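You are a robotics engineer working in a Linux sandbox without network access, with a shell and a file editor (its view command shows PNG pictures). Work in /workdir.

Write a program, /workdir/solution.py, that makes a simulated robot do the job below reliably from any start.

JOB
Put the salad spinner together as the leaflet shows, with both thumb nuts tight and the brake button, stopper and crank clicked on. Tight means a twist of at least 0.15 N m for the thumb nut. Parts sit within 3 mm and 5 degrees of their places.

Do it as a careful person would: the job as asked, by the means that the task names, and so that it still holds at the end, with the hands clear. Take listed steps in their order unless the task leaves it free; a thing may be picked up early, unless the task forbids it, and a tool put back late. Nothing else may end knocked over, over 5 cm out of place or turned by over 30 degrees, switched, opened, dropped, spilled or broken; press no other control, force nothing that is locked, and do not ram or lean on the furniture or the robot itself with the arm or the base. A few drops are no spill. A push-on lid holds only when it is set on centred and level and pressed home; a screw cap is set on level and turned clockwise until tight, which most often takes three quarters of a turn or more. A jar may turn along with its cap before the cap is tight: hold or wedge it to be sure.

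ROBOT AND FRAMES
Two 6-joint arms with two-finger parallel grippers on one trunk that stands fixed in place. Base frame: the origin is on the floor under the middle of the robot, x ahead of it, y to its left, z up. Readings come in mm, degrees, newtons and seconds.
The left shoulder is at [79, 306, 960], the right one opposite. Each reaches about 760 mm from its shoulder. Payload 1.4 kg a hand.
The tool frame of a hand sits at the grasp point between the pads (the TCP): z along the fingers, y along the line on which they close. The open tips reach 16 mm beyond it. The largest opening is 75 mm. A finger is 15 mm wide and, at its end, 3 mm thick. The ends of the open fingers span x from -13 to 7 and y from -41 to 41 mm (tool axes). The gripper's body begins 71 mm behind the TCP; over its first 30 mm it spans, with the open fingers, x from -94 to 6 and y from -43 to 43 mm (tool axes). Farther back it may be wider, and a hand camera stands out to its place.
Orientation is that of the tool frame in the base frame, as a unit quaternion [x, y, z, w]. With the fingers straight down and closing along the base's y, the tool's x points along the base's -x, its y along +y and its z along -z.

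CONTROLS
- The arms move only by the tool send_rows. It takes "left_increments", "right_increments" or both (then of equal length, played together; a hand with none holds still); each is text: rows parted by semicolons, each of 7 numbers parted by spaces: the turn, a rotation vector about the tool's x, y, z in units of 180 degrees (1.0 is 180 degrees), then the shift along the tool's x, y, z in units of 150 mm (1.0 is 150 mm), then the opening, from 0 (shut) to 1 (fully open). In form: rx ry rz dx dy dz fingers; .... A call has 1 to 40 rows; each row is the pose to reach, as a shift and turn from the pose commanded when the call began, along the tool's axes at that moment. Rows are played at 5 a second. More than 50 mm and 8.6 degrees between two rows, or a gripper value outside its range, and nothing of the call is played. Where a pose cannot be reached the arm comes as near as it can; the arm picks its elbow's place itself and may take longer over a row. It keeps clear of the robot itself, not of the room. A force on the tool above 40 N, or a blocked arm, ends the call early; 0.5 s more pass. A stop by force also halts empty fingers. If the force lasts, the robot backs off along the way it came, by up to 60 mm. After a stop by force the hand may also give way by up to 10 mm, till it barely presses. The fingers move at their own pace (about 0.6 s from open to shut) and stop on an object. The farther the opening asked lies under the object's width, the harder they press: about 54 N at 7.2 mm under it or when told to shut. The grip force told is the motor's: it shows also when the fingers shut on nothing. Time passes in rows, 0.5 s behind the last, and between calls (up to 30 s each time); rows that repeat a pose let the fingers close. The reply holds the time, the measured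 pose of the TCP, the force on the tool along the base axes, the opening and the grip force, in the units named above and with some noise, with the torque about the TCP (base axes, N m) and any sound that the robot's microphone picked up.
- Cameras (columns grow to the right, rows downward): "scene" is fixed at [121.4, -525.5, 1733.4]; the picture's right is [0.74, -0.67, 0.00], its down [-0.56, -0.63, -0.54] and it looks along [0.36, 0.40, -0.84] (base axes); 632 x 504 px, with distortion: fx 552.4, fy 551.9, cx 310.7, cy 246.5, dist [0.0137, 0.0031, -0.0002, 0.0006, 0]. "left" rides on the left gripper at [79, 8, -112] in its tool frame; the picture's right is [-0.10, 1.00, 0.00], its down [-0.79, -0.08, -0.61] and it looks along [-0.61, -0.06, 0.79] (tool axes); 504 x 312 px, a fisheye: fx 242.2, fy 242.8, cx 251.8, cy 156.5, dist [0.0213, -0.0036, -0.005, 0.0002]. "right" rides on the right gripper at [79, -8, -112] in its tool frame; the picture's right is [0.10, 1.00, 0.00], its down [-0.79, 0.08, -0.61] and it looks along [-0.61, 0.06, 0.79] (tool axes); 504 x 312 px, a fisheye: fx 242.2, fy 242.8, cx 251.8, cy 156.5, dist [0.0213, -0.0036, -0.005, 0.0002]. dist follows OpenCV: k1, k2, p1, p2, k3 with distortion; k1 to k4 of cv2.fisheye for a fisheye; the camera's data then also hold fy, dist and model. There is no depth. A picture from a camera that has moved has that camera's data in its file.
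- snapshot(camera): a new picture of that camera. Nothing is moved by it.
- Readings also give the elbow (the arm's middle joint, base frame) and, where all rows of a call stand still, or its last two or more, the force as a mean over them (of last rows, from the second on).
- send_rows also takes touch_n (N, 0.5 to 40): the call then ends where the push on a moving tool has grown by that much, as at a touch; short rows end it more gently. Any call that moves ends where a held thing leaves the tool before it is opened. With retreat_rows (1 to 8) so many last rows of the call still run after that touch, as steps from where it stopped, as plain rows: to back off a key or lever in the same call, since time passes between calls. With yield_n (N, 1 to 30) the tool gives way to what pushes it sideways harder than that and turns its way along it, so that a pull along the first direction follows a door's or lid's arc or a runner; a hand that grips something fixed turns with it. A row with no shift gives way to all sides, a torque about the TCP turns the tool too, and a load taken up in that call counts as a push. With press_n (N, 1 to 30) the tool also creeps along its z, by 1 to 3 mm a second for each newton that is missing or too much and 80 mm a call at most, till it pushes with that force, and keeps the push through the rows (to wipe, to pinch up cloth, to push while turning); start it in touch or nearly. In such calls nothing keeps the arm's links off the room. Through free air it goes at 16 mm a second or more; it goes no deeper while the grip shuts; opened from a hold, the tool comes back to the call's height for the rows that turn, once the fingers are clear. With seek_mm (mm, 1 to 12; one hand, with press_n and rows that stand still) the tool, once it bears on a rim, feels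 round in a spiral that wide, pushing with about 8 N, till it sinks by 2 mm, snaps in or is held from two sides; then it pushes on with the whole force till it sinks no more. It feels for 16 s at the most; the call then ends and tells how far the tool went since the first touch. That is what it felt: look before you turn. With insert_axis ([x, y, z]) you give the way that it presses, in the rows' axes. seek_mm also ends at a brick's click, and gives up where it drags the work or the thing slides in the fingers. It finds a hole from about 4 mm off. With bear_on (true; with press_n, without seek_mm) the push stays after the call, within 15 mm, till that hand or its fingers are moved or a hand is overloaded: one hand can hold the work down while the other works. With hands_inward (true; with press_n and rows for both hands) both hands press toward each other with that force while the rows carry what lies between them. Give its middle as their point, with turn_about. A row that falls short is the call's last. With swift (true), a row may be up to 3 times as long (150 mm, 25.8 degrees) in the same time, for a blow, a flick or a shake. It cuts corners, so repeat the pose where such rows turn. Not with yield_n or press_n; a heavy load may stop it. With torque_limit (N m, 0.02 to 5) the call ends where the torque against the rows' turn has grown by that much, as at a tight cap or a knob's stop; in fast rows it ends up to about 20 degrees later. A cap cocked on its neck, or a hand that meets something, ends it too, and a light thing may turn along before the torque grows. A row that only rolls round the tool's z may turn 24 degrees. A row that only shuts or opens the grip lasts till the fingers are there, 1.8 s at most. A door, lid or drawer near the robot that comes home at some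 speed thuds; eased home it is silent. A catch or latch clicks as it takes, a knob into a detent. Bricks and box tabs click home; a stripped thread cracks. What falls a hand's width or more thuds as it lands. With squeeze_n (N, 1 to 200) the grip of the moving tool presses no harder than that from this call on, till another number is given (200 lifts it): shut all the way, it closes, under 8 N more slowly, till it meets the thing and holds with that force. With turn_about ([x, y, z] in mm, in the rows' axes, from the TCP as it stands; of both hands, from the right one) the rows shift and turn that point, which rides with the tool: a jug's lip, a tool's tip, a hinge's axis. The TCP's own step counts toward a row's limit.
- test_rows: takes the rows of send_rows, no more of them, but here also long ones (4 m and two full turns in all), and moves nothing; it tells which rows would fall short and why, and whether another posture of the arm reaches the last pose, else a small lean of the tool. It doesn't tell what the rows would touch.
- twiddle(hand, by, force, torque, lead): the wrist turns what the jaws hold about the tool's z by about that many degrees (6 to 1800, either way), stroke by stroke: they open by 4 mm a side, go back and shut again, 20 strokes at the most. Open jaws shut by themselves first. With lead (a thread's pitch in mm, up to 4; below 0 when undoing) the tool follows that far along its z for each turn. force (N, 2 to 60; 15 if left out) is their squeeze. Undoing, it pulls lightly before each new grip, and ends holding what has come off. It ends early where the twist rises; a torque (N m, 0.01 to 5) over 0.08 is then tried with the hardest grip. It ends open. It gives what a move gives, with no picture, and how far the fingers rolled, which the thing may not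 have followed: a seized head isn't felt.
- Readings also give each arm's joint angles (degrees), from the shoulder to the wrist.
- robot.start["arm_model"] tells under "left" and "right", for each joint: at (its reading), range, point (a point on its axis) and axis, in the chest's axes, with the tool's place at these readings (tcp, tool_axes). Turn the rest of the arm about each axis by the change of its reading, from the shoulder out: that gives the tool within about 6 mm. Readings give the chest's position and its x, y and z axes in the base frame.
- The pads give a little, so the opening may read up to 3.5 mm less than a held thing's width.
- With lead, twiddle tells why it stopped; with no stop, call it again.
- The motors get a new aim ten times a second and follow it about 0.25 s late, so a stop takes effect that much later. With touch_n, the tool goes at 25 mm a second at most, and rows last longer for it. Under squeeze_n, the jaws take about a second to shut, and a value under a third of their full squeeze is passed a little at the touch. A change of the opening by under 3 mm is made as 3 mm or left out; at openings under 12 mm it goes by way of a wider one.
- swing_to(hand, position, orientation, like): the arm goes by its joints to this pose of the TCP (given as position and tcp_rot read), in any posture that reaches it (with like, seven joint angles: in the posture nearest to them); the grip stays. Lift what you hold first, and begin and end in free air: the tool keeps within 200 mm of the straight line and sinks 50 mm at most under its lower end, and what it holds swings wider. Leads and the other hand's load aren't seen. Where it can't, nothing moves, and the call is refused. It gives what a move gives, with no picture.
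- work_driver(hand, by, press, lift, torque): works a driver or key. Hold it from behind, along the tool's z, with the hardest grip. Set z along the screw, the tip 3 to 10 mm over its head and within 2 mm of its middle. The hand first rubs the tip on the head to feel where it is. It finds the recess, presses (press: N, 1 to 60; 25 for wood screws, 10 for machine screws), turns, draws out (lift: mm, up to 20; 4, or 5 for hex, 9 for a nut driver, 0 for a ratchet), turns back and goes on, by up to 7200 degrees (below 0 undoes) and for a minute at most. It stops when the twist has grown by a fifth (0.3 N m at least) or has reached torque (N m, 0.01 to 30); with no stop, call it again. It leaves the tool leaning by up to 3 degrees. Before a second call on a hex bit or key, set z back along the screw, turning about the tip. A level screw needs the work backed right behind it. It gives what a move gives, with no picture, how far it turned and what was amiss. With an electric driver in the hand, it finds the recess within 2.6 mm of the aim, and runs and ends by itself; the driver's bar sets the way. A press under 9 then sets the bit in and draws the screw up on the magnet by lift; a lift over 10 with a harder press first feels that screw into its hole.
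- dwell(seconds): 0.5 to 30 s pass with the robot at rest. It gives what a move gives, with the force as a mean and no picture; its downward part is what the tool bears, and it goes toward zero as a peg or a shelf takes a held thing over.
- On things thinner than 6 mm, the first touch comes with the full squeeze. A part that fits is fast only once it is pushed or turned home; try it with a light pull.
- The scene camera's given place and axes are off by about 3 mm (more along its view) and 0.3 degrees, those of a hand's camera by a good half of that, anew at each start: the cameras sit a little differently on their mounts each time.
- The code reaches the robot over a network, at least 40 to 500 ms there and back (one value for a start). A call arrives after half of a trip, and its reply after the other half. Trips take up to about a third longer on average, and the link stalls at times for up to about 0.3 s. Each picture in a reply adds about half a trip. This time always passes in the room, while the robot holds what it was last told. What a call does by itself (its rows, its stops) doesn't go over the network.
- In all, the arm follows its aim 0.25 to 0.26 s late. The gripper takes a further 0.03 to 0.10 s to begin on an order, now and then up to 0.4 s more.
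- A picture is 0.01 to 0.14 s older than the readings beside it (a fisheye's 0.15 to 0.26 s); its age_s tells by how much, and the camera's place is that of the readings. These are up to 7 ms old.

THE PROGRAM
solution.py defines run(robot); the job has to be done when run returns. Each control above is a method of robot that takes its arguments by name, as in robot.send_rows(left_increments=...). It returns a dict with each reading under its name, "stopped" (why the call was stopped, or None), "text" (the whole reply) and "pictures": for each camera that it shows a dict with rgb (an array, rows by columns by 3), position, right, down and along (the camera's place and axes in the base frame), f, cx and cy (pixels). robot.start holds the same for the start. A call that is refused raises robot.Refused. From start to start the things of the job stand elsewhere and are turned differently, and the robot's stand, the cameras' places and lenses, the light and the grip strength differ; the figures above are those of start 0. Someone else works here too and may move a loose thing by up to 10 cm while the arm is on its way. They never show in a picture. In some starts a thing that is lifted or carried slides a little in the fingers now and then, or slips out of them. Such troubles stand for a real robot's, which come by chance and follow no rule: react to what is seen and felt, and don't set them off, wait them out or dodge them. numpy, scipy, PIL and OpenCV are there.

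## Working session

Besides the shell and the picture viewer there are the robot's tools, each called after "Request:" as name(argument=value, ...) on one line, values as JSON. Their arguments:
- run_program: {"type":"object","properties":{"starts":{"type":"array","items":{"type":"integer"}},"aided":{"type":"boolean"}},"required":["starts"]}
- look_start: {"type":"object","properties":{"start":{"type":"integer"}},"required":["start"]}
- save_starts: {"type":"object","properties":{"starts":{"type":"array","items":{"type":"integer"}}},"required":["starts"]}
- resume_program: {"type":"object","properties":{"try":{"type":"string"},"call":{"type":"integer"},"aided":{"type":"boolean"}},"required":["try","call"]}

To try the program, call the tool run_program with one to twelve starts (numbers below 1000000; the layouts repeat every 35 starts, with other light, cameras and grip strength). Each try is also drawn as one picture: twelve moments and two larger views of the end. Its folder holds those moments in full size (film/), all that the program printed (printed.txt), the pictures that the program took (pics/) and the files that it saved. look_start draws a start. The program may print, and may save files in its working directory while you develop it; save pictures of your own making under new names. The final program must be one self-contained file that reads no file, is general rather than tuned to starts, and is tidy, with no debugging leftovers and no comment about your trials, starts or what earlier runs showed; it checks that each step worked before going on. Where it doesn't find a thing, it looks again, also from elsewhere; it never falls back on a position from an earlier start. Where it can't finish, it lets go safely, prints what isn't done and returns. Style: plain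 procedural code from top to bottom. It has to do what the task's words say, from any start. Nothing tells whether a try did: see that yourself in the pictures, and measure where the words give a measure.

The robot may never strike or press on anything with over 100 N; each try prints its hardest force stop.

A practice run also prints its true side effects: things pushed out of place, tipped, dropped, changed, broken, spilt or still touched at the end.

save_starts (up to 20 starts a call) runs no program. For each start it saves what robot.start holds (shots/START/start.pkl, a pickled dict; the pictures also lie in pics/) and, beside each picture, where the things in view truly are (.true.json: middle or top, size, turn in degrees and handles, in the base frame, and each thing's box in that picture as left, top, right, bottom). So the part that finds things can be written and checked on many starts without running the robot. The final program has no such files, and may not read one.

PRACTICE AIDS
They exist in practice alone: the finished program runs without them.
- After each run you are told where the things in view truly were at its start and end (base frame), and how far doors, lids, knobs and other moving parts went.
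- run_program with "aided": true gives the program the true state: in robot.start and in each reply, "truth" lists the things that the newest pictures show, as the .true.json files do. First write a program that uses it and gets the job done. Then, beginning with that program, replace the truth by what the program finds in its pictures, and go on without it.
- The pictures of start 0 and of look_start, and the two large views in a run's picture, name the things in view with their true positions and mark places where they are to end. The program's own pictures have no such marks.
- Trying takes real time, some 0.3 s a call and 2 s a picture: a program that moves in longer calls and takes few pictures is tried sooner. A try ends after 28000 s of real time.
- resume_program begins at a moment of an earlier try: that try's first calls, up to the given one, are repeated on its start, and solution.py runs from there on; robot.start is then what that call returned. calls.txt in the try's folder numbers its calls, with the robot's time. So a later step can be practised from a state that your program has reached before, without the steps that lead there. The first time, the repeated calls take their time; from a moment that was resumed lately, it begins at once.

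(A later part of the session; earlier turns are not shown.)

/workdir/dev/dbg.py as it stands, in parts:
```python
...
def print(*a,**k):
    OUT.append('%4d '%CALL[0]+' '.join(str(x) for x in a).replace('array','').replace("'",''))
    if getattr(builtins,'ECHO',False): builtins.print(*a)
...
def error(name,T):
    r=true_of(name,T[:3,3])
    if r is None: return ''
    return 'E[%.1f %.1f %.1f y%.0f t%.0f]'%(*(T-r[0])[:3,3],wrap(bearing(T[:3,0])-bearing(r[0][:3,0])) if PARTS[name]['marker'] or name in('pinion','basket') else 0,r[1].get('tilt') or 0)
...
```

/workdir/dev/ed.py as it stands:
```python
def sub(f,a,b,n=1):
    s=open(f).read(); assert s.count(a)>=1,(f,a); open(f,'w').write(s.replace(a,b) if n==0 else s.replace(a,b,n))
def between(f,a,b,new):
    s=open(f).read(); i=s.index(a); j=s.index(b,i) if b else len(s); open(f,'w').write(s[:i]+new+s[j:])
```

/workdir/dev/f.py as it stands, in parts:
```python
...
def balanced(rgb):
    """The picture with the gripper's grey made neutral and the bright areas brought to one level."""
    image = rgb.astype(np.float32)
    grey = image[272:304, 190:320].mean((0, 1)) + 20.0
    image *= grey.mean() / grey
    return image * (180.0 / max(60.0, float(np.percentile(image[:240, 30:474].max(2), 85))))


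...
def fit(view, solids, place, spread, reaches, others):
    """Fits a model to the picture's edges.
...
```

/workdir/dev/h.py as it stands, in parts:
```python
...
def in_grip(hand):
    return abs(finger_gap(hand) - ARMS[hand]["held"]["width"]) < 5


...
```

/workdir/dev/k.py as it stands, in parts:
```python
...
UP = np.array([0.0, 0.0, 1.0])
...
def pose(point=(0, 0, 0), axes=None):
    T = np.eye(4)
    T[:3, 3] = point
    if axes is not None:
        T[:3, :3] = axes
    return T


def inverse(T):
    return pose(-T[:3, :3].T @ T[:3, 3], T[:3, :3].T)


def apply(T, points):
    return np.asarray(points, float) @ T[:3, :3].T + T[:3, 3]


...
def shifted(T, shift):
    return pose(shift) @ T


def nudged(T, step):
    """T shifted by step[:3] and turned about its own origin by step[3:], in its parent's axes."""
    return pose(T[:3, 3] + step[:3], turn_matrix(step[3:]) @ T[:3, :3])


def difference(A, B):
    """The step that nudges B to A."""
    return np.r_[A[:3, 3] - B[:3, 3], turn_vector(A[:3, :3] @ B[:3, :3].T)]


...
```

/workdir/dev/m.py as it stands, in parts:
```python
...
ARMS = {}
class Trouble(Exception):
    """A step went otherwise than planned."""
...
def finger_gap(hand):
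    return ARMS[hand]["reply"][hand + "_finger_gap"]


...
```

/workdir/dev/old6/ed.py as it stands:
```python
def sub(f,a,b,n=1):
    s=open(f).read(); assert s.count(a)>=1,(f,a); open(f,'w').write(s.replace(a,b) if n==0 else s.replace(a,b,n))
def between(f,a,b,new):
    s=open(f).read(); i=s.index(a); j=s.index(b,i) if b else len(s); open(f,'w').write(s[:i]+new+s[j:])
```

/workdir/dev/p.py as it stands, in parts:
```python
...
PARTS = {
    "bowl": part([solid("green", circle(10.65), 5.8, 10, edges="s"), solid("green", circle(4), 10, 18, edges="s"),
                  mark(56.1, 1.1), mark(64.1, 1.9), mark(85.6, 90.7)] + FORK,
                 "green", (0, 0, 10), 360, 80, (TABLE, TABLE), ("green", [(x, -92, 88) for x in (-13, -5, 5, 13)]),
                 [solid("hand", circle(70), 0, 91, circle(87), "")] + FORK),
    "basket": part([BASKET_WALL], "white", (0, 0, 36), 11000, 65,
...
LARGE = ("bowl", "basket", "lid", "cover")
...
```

```bash
cd /workdir/dev; python3 - <<'E'
from ed import *
between('h.py','def see_held','def pushing','''def fit_held(view, name, guess):
    """Fits a held part close to a guess. Returns how well the picture bears it out, and its pose."""
    line = guess[:3, 3] - view["camera"][:3, 3]
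    across = np.cross(line, UP) / np.linalg.norm(np.cross(line, UP))
    ways = np.column_stack([across, np.cross(across, line) / np.linalg.norm(line), line / np.linalg.norm(line)])
    spread = [2, 2, 2 if PARTS[name]["radius"] > 25 else 0.01, 1.5, 1.5, 4 if PARTS[name]["marker"] else 0.01]

    def placing(x):
        return nudged(guess, np.r_[ways @ x[:3], x[3:]])

    x, _, quality, _ = fit(view, PARTS[name]["solids"], lambda x: inverse(view["camera"]) @ placing(x), spread, (6, 4, 3, 2, 2), [])
    return quality, placing(x)


def fit_slipped(view, name, guess):
    """The same for a part that has slid down, tipped or turned between the pads."""
    pads = apply(view["tool"], (0, 0, 10))

    def placing(x):
        return nudged(pose(pads), np.r_[-UP * x[0], view["tool"][:3, 1] * x[1] + UP * x[2]]) @ pose(-pads) @ guess

    spread, reaches = [10, 10, 10 if PARTS[name]["marker"] else 0.01], (30, 20, 14, 9, 6) if name in LARGE else (6, 4, 3)
    x = fit(view, PARTS[name]["solids"], lambda x: inverse(view["camera"]) @ placing(x), spread, reaches, [])[0]
    return fit_held(view, name, placing(x))


def see_held(view):
    """Measures how the part sits in the hand."""
    held = ARMS[view["side"]]["held"]
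    name, guess = held["name"], view["tool"] @ held["place"]
    if not in_grip(view["side"]):
        raise Trouble("the %s isn't in the grip" % name)
    quality, T = fit_held(view, name, guess)
    q0=quality  #D
    if quality < 0.75 and (name in LARGE or "nut" in name):
        slips = [fit_slipped(view, name, shifted(guess, -UP * depth)) for depth in ((0, 10, 20) if name in LARGE else (0,))]
        quality, T = max([(quality, T)] + [slip for slip in slips if slip[0] > max(0.6, quality + 0.12)], key=lambda found: found[0])
    print('  held',name,'q%.2f'%quality,'SLIP from %.2f'%q0 if q0!=quality else '',difference(T,guess).round(1),'gap',finger_gap(view['side']),error(name,T if quality>.4 else guess))  #D
    if quality > 0.4:
        held["place"] = inverse(view["tool"]) @ T


''')
E
cat > t88.py <<'E'
from sol import *
import sol
sol.print=lambda *a: (out.append(' '.join(map(str,a))))
sol.in_grip=lambda h: True; sol.finger_gap=lambda h: 0
for f in ('/tmp/heldL.pkl','/tmp/held.pkl'):
    for d in pickle.load(open(f,'rb')):
        name=d['name']
        if name not in LARGE and 'nut' not in name: continue
        if '236' in d['run'] and name=='lid' and d['v']['call']>180: continue
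        v=dict(d['v'],image=balanced(d['v']['picture']['rgb'])); ARMS[v['side']]['held']=dict(d['pre']['held']); TRUTH[0]=v['truth']; out=[]
        see_held(v)
        if 'SLIP' in out[0]: builtins.print(d['run'],v['call'],out[0])
E
time python3 t88.py
```

```text
040_start69 63   held bowl q0.64 SLIP from 0.37 [-0.5  2.1  6.3  3.6 -2.8  1.3] gap 0 E[3.8 2.3 2.0 y-1 t2]
040_start69 65   held bowl q0.83 SLIP from 0.41 [-1.5 -1.8  6.4  3.9  4.   1.6] gap 0 E[-5.3 4.2 1.7 y0 t6]
041_start108 63   held bowl q0.61 SLIP from 0.36 [ 0.9  4.  10.1  3.  -1.1 -0.6] gap 0 E[2.0 -4.0 14.8 y-4 t4]
041_start125 68   held bowl q0.65 SLIP from 0.23 [ 1.8  3.3  8.6  2.2  1.7 -2.4] gap 0 E[-2.0 0.5 5.5 y1 t3]
041_start126 62   held bowl q0.61 SLIP from 0.33 [ 2.1  3.4 10.   0.5 -0.9  1.3] gap 0 E[-3.6 -1.7 8.0 y-3 t3]
041_start126 64   held bowl q0.62 SLIP from 0.31 [ 2.2  3.6  9.8  0.9 -1.5  6. ] gap 0 E[-3.9 -2.1 8.1 y1 t3]
043_start220 67   held bowl q0.65 SLIP from 0.29 [ 2.9 -2.3  8.1 -3.4  1.6  3.6] gap 0 E[-1.7 0.0 2.6 y-0 t3]
043_start224 91   held basket q0.81 SLIP from 0.45 [  1.4  -1.4 -12.6  -0.   -2.1  -0. ] gap 0 E[2.5 -0.2 -1.8 y-3 t0]
043_start224 93   held basket q0.67 SLIP from 0.24 [  1.9  -2.  -12.4   0.1  -0.5  -0. ] gap 0 E[2.5 1.9 2.3 y-3 t2]
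043_start224 95   held basket q0.70 SLIP from 0.52 [  1.9  -2.  -12.4   0.   -0.5   0. ] gap 0 E[0.1 -0.4 1.5 y-2 t2]
043_start224 111   held basket q0.67 SLIP from 0.40 [ -0.2  -1.2 -16.7   1.8   1.7   0. ] gap 0 E[-0.7 1.3 2.0 y-3 t3]
043_start224 125   held basket q0.64 SLIP from 0.40 [ -0.5  -0.8 -16.5   2.1   2.    0. ] gap 0 E[-0.3 0.9 2.8 y-4 t3]
043_start224 141   held basket q0.61 SLIP from 0.33 [ -2.1  -1.  -19.7   2.6   3.7  -0. ] gap 0 E[-3.0 1.1 2.8 y-5 t5]
043_start224 154   held basket q0.79 SLIP from 0.14 [ -2.8  -0.4 -19.6   3.    4.2  -0.1] gap 0 E[-3.1 1.6 2.3 y-6 t6]
043_start224 217   held basket q0.73 SLIP from 0.19 [ -2.2   1.1 -17.    3.8   3.7   0. ] gap 0 E[-2.7 2.8 3.2 y-7 t7]
043_start230 61   held bowl q0.79 SLIP from 0.57 [ 3.6  2.5  6.5  2.5 -0.5 -1.3] gap 0 E[-1.7 3.3 3.1 y1 t3]
043_start231 60   held bowl q0.87 SLIP from 0.68 [ 2.5  1.   5.1  3.9 -1.2 -1.8] gap 0 E[0.2 -0.0 1.3 y-1 t3]
044_start220 72   held bowl q0.64 SLIP from 0.29 [ 0.4 -1.   8.5 -2.3  2.   2.6] gap 0 E[-7.0 -1.4 3.9 y-1 t3]
044_start221 66   held bowl q0.87 SLIP from 0.36 [ 4.7  4.1  6.4  5.3 -1.8 -1.9] gap 0 E[0.0 4.5 1.4 y1 t4]
044_start229 72   held basket q0.83 SLIP from 0.38 [  1.   -0.4 -11.9  -0.5  -1.5   0. ] gap 0 E[0.8 -0.9 -1.1 y-1 t1]
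044_start230 68   held bowl q0.62 SLIP from 0.31 [ 0.5  1.7 11.7  1.7  1.2 -2.1] gap 0 E[-4.0 0.9 7.8 y-0 t4]
044_start231 69   held bowl q0.64 SLIP from 0.31 [ 5.6  0.6  8.9 -0.7 -1.2  2.4] gap 0 E[-1.3 -4.2 6.3 y-1 t4]
045_start232 72   held bowl q0.91 SLIP from 0.38 [ 0.9  1.4  7.   5.5  3.2 -0.9] gap 0 E[-2.2 5.0 0.1 y-0 t6]
045_start235 70   held bowl q0.65 SLIP from 0.22 [ 2.3  0.1 11.3 -1.4 -2.4 -0.7] gap 0 E[3.2 3.4 5.2 y1 t2]
045_start236 155   held lid q0.77 SLIP from 0.31 [-5.   5.3  0.7  0.8  0.   7.2] gap 0 E[-0.9 0.2 3.9 y0 t1]
045_start236 173   held lid q0.89 SLIP from 0.08 [-9.2 10.5 10.3 13.7 -1.  13.3] gap 0 E[-0.0 -0.3 4.0 y-0 t12]
045_start238 72   held bowl q0.64 SLIP from 0.31 [ 3.7 -5.   9.4 -1.4 -0.6  4.1] gap 0 E[-4.3 -3.7 3.5 y0 t5]
045_start241 228   held bowl q0.77 SLIP from 0.26 [ 6.2 -4.8  5.9 -4.6 -0.7  2.2] gap 0 E[0.5 -3.0 1.3 y-1 t4]
045_start241 457   held cover q0.87 SLIP from 0.70 [ 1.3 -1.5 -7.6 -0.7 -0.2  0.3] gap 0 E[3.6 1.3 -0.7 y0 t1]
040_start54 313   held first nut q0.88 SLIP from 0.68 [-0.6 -0.1  0.8  0.1  0.2  0. ] gap 0 E[-0.3 -1.5 -0.9 y0 t1]
040_start62 350   held first nut q0.85 SLIP from 0.71 [ 0.6 -2.1  0.2 -1.8 -3.9  0. ] gap 0 E[1.5 -0.7 0.1 y0 t1]
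042_start217 271   held second nut q0.82 SLIP from 0.67 [-1.1  1.4  1.1  1.2  1.9  0. ] gap 0 E[-0.2 0.7 2.1 y0 t2]
045_start235 321   held first nut q0.94 SLIP from 0.57 [ 3.9 -1.2 -2.6 -1.7 -8.4  0. ] gap 0 E[0.8 -0.7 -0.3 y0 t6]
045_start235 323   held first nut q0.88 SLIP from 0.57 [ 3.1  3.6 -0.9  7.5 -6.6  0. ] gap 0 E[1.9 0.7 3.8 y0 t9]
045_start235 325   held first nut q0.85 SLIP from 0.63 [ 3.2  3.6 -1.5  8.2 -6.5  0. ] gap 0 E[1.1 0.8 3.4 y0 t7]
real	0m35.264s
user	0m34.883s
sys	0m0.323s
```

```bash
cd /workdir/dev; ls; wc -l *.py | tail -1; cat mk.sh; cat fin.sh; wc -l k.py c.py s.py f.py p.py m.py v.py g.py h.py j1.py j2.py top.py
```

```text
allviews.pkl
ba.pkl
bench.py
c.py
dbg.py
drops.py
dry.py
e60.py
e71.py
e72.py
e73.py
e74.py
ed.py
ev.py
f.py
f_old.py
fin.sh
g.py
h.py
j1.py
j2.py
k.py
kin0.py
last.py
lay.py
layouts.pkl
lib.py
lidviews.pkl
m.py
m0.py
mk.sh
mont.py
old1
old2
old3
old4
old5
old6
ov.py
p.py
pc.py
pics.py
r1.py
r2.py
r3.py
rec.py
rep.py
res.py
s.py
sa.sh
sm.py
sm2.py
sol.py
spring.pkl
st.py
survey.pkl
t1.py
t10.py
t11.py
t12.py
t13.py
t14.py
t15.py
t16.py
t17.py
t18.py
t19.py
t2.py
t20.py
t21.py
t22.py
t23.py
t24.py
t25.py
t26.py
t27.py
t28.py
t29.py
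t3.py
t30.py
t31.py
t32.py
t33.py
t34.py
t35.py
t36.py
t4.py
t40.py
t41.py
t42.py
t43.py
t44.py
t45.py
t46.py
t47.py
t48.py
t49.py
t5.py
t50.py
t51.py
t52.py
t53.py
t54.py
t55.py
t56.py
t57.py
t6.py
t60.py
t61.py
t62.py
t63.py
t64.py
t65.py
t66.py
t7.py
t70.py
t71.py
t72.py
t73.py
t74.py
t75.py
t76.py
t77.py
t78.py
t79.py
t8.py
t80.py
t81.py
t82.py
t83.py
t84.py
t85.py
t86.py
t87.py
t88.py
t9.py
top.py
v.py
v17.pkl
x.py
x2.py
x3.py
  4755 total
#!/bin/bash
# usage: mk.sh files... ; concatenates dev sources into solution.py
cd /workdir/dev; cat k.py c.py s.py f.py p.py m.py v.py g.py h.py j*.py dbg.py "$@" > ../solution.py; python3 -m py_compile ../solution.py
#!/bin/bash
# builds the final, debug-free solution.py
cd /workdir/dev; cat top.py k.py c.py s.py f.py p.py m.py v.py g.py h.py j*.py | grep -v '#D$' > ../solution.py; python3 -m py_compile ../solution.py; wc ../solution.py
   133 k.py
    32 c.py
   127 s.py
   119 f.py
   139 p.py
   197 m.py
   242 v.py
    89 g.py
   314 h.py
   230 j1.py
   419 j2.py
     6 top.py
  2047 total
```

```bash
cd /workdir/dev; cat h.py
```

```text
# ---------------------------------------------------------------- handling

def grip(point, width, turns=None, slack=22.0, lean=0.0, cost=0.0):
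    """The fingertips go down to point, either side of a part so wide; turns lists the headings that suit it."""
    return {"point": np.array(point, float), "width": width, "turns": turns, "slack": slack, "lean": lean, "cost": cost}


FINGERTIPS = np.array([[7.0, 0.0, 16.0], [-4.0, 0.0, 16.0]])
GRIPS = {
    "bowl": [grip(rot("z", way) @ (83.5, 0, 74), 3, [way + 90 * side], 26, 10 * side) for way in range(-60, 241, 20) for side in (-1, 1)],
    "basket": [grip((0, 0, 55), 21)],
    "lid": [grip(WELL + (3,), 21.6)],
    "pinion": [grip((0, 0, 3), 21, range(30, 360, 60))],
    "idler gear": [grip((0, 0, 3), 19)],
    "drive gear": [grip((0, 0, 16), 8.4)],
    "cover": [grip((x, 0, 5), 55.6, (0, 180), cost=(x - 20) / 10) for x in (20, 35, 50)]
    + [grip((-12, 44 * side, -1), 19.8, [-90 * side], cost=14.0) for side in (-1, 1)],
    "first nut": [grip((0, 0, 18), 24.3)],
    "second nut": [grip((0, 0, 18), 24.3)],
    "spring": [grip((0, 0, 15), 12)],
    "button": [grip((0, 0, 9), 28, slack=16)],
    "stopper": [grip((0, 0, 10), 21.4, slack=18)],
    "crank": [grip((0, 0, 3), 52.4, slack=13)],
}
# Where on its axis a fallen part is taken, and how wide it is there.
SIDE_GRIPS = {"pinion": ((0, 0, 5), 22), "idler gear": ((0, 0, 5), 19), "drive gear": ((0, 0, 5), 44), "cover": ((55, 0, 9), 55.6),
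              "first nut": ((0, 0, 22.7), 24.3), "second nut": ((0, 0, 22.7), 24.3), "spring": ((0, 0, 15), 12),
              "button": ((0, 0, 12), 28), "stopper": ((0, 0, 14), 21.4), "crank": ((0, 0, 6), 52.4)}


def side_grip(name):
    """The grip on a fallen part: across the axis that it has tipped about."""
    T, (point, width) = THINGS[name], SIDE_GRIPS[name]
    depth = min(5.0, apply(T, point)[2] - foot_of(name, T) - 2.5)
    return grip(point - depth * T[2, :3], width, (0, 180), min(22.0, 74 - width))


def headroom(name):
    """How far a part is taken straight up or down."""
    return 90.0 if name == "basket" else 50.0


def grip_pose(point, axes):
    return pose(point - np.r_[10 * axes[:2, 2], (FINGERTIPS @ axes[2]).min()], axes)


def reach_cost(hand, name, T):
    return strain(hand, T) + strain(hand, shifted(T, UP * headroom(name))) / 2


def crowding(hand, T, width, ignored):
    return math.inf if joints_for(hand, T) is None else max(0.0, 7 - clearance(T, width, ignored)) ** 2 / 2


def grip_options(hand, name):
    """The ways for a hand to take a part where it stands: their costs, their grips and the TCP's poses on the part."""
    T, options = THINGS[name], []
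    for choice in [side_grip(name)] if fallen(T) else GRIPS[name]:
        point = apply(T, choice["point"])
        free = bearing(point - ARM_BASE[hand]) + np.arange(-90, 91, 15)
        for heading in free if choice["turns"] is None else bearing(T[:3, 1]) - 90 + np.array(choice["turns"]):
            for tilt in range(-40, 45, 4) if fallen(T) else range(-8, 41, 8):
                tool = grip_pose(point, hand_axes(heading, tilt, choice["lean"]))
                cost = choice["cost"] + (tilt / 16) ** 2 + reach_cost(hand, name, tool) + 3 * (name in SIDE[other_hand(hand)])
                if cost < 40:
                    options.append((cost + crowding(hand, tool, choice["width"] + choice["slack"] - 6, [name]), choice, inverse(T) @ tool))
    return [option for option in options if option[0] < 60]


def carry_costs(hand, name, options, goals):
    """The cost of each of an array of goals with each way to grip."""
    holds = np.array([option[2] for option in options]).reshape(-1, 4, 4)
    return [option[0] for option in options] + reach_cost(hand, name, goals[..., None, :, :] @ holds)


def plan_carry(name, goals, extra=0.0):
    """The best hand, grip and goal for a part; extra is a further cost of each goal."""
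    best = {"cost": math.inf}
    for hand in ARMS:
        options = grip_options(hand, name)
        bounds = carry_costs(hand, name, options, goals) + np.reshape(extra, (-1, 1))
        for k, option in zip(*np.unravel_index(np.argsort(bounds, None)[:300], bounds.shape)):
            if bounds[k, option] >= best["cost"]:
                break
            _, choice, hold = options[option]
            bases = ["bowl", "lid"] if apart(goals[k], THINGS["bowl"]) < 80 else []
            cost = bounds[k, option] + crowding(hand, goals[k] @ hold, choice["width"] + 8, [name] + bases)
            if cost < best["cost"] and (name != "bowl" or bowl_way(hand, THINGS[name], goals[k], hold)):
                best = {"cost": cost, "hand": hand, "grip": choice, "hold": hold, "goal": goals[k]}
    if best["cost"] == math.inf:
        raise Trouble("neither hand can take the %s to its place" % name)
    print('plan',name,best['hand'],'cost %.1f'%best['cost'],'grip',best['grip']['point'],'q',joints_for(best['hand'],THINGS[name]@best['hold']).round(),joints_for(best['hand'],best['goal']@best['hold']).round(),'tilt %.0f'%np.degrees(np.arccos(-best['hold'][2,2])))  #D
    return best


def bowl_way(hand, start, goal, hold):
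    """Joint angles that take the lifted bowl straight to goal, turning it about its middle; None if there are none."""
    step = difference(goal, start)
    for turn in (step[5], step[5] - math.copysign(360, step[5])):
        way = [joints_for(hand, shifted(nudged(start, share * np.r_[step[:5], turn]), UP * headroom("bowl")) @ hold)
               for share in np.linspace(0, 1, 16)]
        if all(q is not None for q in way) and np.abs(np.diff(way, axis=0)).max() < 40:
            return way
    return None


def in_hand(hand):
    """The pose of the held part in the tool's axes; for an empty hand, that of the TCP."""
    return ARMS[hand]["held"]["place"] if ARMS[hand]["held"] else np.eye(4)


def held_pose(hand):
    return true_tool(hand, read_joints(hand)) @ in_hand(hand)


def in_grip(hand):
    return abs(finger_gap(hand) - ARMS[hand]["held"]["width"]) < 5


def fit_held(view, name, guess):
    """Fits a held part close to a guess. Returns how well the picture bears it out, and its pose."""
    line = guess[:3, 3] - view["camera"][:3, 3]
    across = np.cross(line, UP) / np.linalg.norm(np.cross(line, UP))
    ways = np.column_stack([across, np.cross(across, line) / np.linalg.norm(line), line / np.linalg.norm(line)])
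    spread = [2, 2, 2 if PARTS[name]["radius"] > 25 else 0.01, 1.5, 1.5, 4 if PARTS[name]["marker"] else 0.01]

    def placing(x):
        return nudged(guess, np.r_[ways @ x[:3], x[3:]])

    x, _, quality, _ = fit(view, PARTS[name]["solids"], lambda x: inverse(view["camera"]) @ placing(x), spread, (6, 4, 3, 2, 2), [])
    return quality, placing(x)


def fit_slipped(view, name, guess):
    """The same for a part that has slid down, tipped or turned between the pads."""
    pads = apply(view["tool"], (0, 0, 10))

    def placing(x):
        return nudged(pose(pads), np.r_[-UP * x[0], view["tool"][:3, 1] * x[1] + UP * x[2]]) @ pose(-pads) @ guess

    spread, reaches = [10, 10, 10 if PARTS[name]["marker"] else 0.01], (30, 20, 14, 9, 6) if name in LARGE else (6, 4, 3)
    x = fit(view, PARTS[name]["solids"], lambda x: inverse(view["camera"]) @ placing(x), spread, reaches, [])[0]
    return fit_held(view, name, placing(x))


def see_held(view):
    """Measures how the part sits in the hand."""
    held = ARMS[view["side"]]["held"]
    name, guess = held["name"], view["tool"] @ held["place"]
    if not in_grip(view["side"]):
        raise Trouble("the %s isn't in the grip" % name)
    quality, T = fit_held(view, name, guess)
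    q0=quality  #D
    if quality < 0.75 and (name in LARGE or "nut" in name):
        slips = [fit_slipped(view, name, shifted(guess, -UP * depth)) for depth in ((0, 10, 20) if name in LARGE else (0,))]
        quality, T = max([(quality, T)] + [slip for slip in slips if slip[0] > max(0.6, quality + 0.12)], key=lambda found: found[0])
    print('  held',name,'q%.2f'%quality,'SLIP from %.2f'%q0 if q0!=quality else '',difference(T,guess).round(1),'gap',finger_gap(view['side']),error(name,T if quality>.4 else guess))  #D
    if quality > 0.4:
        held["place"] = inverse(view["tool"]) @ T


def pushing(hand, q, force):
    """The aim that makes the arm, resting at q, push down with that force."""
    return q - np.degrees(jacobian(hand, q)[2]) / 1000 * force / STIFFNESS


def relax(robot, hand):
    play(robot, hand, [read_joints(hand) - ARMS[hand]["sag"]] * 3)


def release(robot, hand):
    arm = ARMS[hand]
    relax(robot, hand)
    name = arm["held"]["name"]
    THINGS[name], arm["held"] = upright(held_pose(hand)), None
    set_fingers(robot, hand, max(finger_gap(hand), 10) + 12)
    lift(robot, hand, 45)


def press(robot, hand, goal, force, sink=0.0, count=6):
    """Takes the held part so much farther down toward goal and pushes there, shaking off the joints' friction.

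    Returns how far above goal the part ends.
    """
    arm = ARMS[hand]
    T = shifted(goal, UP * (held_pose(hand)[2, 3] - goal[2, 3] - sink)) @ inverse(in_hand(hand))
    last = pushing(hand, straight(hand, T, T)[0] - arm["sag"], force)
    shares = np.minimum(1.0, np.arange(1, 2 * count + 1) / count)
    shakes = np.repeat(np.linspace(1.3, 0.9, count) * (-1) ** np.arange(count), 2)
    play(robot, hand, [arm["command"] + share * (last - arm["command"]) + shake * SHAKE
                       for share, shake in zip(shares, shakes)] + [last] * 2)
    print('    press',force,'%.1f'%sink,difference(held_pose(hand),goal).round(1),'F',arm['reply'][hand+'_force'],arm['heard'])  #D
    return held_pose(hand)[2, 3] - goal[2, 3]


def rub(robot, hand, goal, radius, turn):
    """Bears down lightly and takes the held part round over goal, then turns it to and fro, so that it drops in."""
    over = shifted(goal, UP * (held_pose(hand)[2, 3] - goal[2, 3] - 2))
    way = [shifted(over, rot("z", angle)[:, 0] * radius * min(1, angle / 120, (840 - angle) / 120)) for angle in range(30, 841, 30)]
    way += [over @ pose(axes=rot("z", turn * math.sin(angle))) for angle in np.linspace(0, 2 * math.pi, 25)[1:] if turn]
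    way = [T @ inverse(in_hand(hand)) for T in way]
    play(robot, hand, leading(hand, [pushing(hand, straight(hand, T, T)[0] - ARMS[hand]["sag"], 2) for T in way]))
    print('    rub',turn,difference(held_pose(hand),goal).round(1))  #D


def line_up(robot, hand, goal, height=7.0):
    """Brings the held part to where a turn of the shoulder alone lowers it on to goal; returns the rise for one degree."""
    arm, place = ARMS[hand], in_hand(hand)
    T = goal @ inverse(place)
    q = straight(hand, T, T)[0]
    q[1] += height / jacobian(hand, q)[2, 1]
    move(robot, hand, true_tool(hand, q), 12.0)
    if arm["held"] or np.linalg.norm(jacobian(hand, q)[:3] @ (read_joints(hand) - q)) > 4:
        arrive(robot, hand, q, 3.0)
    for attempt in range(4):
        now = read_joints(hand)
        here = true_tool(hand, now) @ place
        levers = np.column_stack([difference(true_tool(hand, now + 0.01 * unit) @ place, here) / 0.01 for unit in np.eye(6)])
        miss = difference(goal, here)
        step = np.linalg.solve(levers[np.ix_([0, 1, 2, 5], [1, 3, 4, 5])], miss[[0, 1, 2, 5]])
        off = miss[:2] - levers[:2, 1] * miss[2] / levers[2, 1]
        print('    off',off.round(2),miss[2:].round(1))  #D
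        if np.linalg.norm(off) < (0.7 if arm["held"] else 1.2) + 0.15 * attempt or attempt == 3:
            return levers[2, 1]
        play(robot, hand, settling(np.r_[arm["command"][:3], now[3:] + step[1:]], WRIST, 1.4, 8))


def lower(robot, hand, goal, beyond=0.0):
    """Lines up over goal and lets the shoulder sink, till the part is at goal or so far beyond it, or bears on something."""
    arm, lever = ARMS[hand], line_up(robot, hand, goal)
    for _ in range(5):
        rest, shoulder = held_pose(hand)[2, 3] - goal[2, 3] + beyond, read_joints(hand)[1]
        lead, q = arm["command"][1] - shoulder, arm["command"].copy()
        if (rest < 1.2 and (beyond or rest > -1.8)) or lead > FRICTION[1] + 0.9:
            break
        q[1] = max(q[1], shoulder + 0.6 * FRICTION[1]) - rest / lever
        start = arm["command"] - np.eye(6)[1] * (2 * lead + 2.2) * (rest < 0)
        play(robot, hand, [start] * 3 * int(rest < 0) + list(np.linspace(start, q, 5)[1:]) + [q])
    print('  lowered',_,difference(held_pose(hand),goal).round(1),ARMS[hand]['reply'][hand+'_force'])  #D


def push_down(robot, hand, goal, forces):
    """Works the held part down toward goal, with the next of the forces whenever it sticks. Returns its height over goal."""
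    height = held_pose(hand)[2, 3] - goal[2, 3]
    for force in forces:
        last = math.inf
        while last - height > 1.5 and height > -6:
            last, height = height, press(robot, hand, goal, force, np.clip(height, 0, 4) if force < 3 else 0.0)
    return height


def pick(robot, name, plan):
    hand, choice, planned = plan["hand"], plan["grip"], THINGS[name]
    arm = ARMS[hand]
    arm["opening"] = min(1.0, (choice["width"] + choice["slack"]) / 75)
    for height in (50, 25):
        go(robot, hand, shifted(THINGS[name] @ plan["hold"], UP * height))
        view = look(robot, hand)
        seen = sight(view, name)
        if seen:
            print('  pick look',name,'q%.2f'%seen['quality'],difference(seen['pose'],THINGS[name]).round(1),error(name,seen['pose']))  #D
            note_place(name, seen["pose"])
        if seen is None or apart(THINGS[name], planned) > 15 or np.linalg.norm(difference(THINGS[name], planned)[3:]) > 20:
            raise Trouble("the %s isn't where it was" % name)
        if name not in LARGE:
            # A picture tells little of how far off a small part is, so that much is kept from the look before.
            line = (THINGS[name] - view["camera"])[:3, 3]
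            THINGS[name] = shifted(THINGS[name], line * (line @ (planned - THINGS[name])[:3, 3]) / (line @ line))
    lower(robot, hand, THINGS[name] @ plan["hold"])
    set_fingers(robot, hand, 0, 6)
    origin = THINGS.pop(name)
    arm["held"] = {"name": name, "place": inverse(held_pose(hand)) @ origin, "width": choice["width"], "origin": origin}
    if not in_grip(hand):
        raise Trouble("the grip on the %s is wrong" % name)
    lift(robot, hand, headroom(name), 8.0)
    see_held(look(robot, hand))


def set_down(robot, hand, goal):
    """Stands the held part on the table or a tray."""
    name, T = ARMS[hand]["held"]["name"], goal @ inverse(in_hand(hand))
    go(robot, hand, shifted(T, UP * headroom(name)))
    move(robot, hand, shifted(T, UP * 8), 8.0)
    push_down(robot, hand, goal, (0, 2))
    release(robot, hand)
    THINGS[name] = upright(THINGS[name], goal[2, 3])


def benches(name, tilt, start):
    """Poses at that tilt for a part to be let go at, on level ground with room round about; and the cost of going there from start."""
    radius = PARTS[name]["radius"]
    free = (GROUND["level"] > 1.4 * radius + 15) & (GRID[..., 0] > GROUND["front"])
    for other, T in THINGS.items():
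        if other != name:
            free &= distance_map(middle_of(other, T)) > PARTS[other]["radius"] + max(60, 1.6 * radius)
    leaning = resting(name, np.array([-radius * (tilt > 30), 0, 0]), tilt, 0)
    goals = np.array([pose(np.r_[point[:2], ground_height(point)], rot("z", turn)) @ leaning
                      for point in GRID[::4, ::4][free[::4, ::4]] for turn in range(0, 360, 30)]).reshape(-1, 4, 4)
    ways = np.linalg.norm(goals[:, None, :2, 3] - [start[:2, 3], ARM_BASE["left"][:2], ARM_BASE["right"][:2]], axis=2)
    return goals, (ways[:, 0] / 120) ** 2 + (ways[:, 1:].min(1) / 200) ** 2


def free_spot(hand):
    """Where to stand the held part for a while: on level ground within easy reach, else where it came from."""
    held = ARMS[hand]["held"]
    if held["name"] in LARGE:
        return held["origin"]
    goals, costs = benches(held["name"], 0, held["origin"])
    tools = goals @ inverse(held["place"])
    costs = costs + reach_cost(hand, held["name"], tools)
    return next((goals[k] for k in np.argsort(costs)[:200]
                 if costs[k] < 40 and crowding(hand, tools[k], held["width"] + 22, ()) == 0), held["origin"])
```

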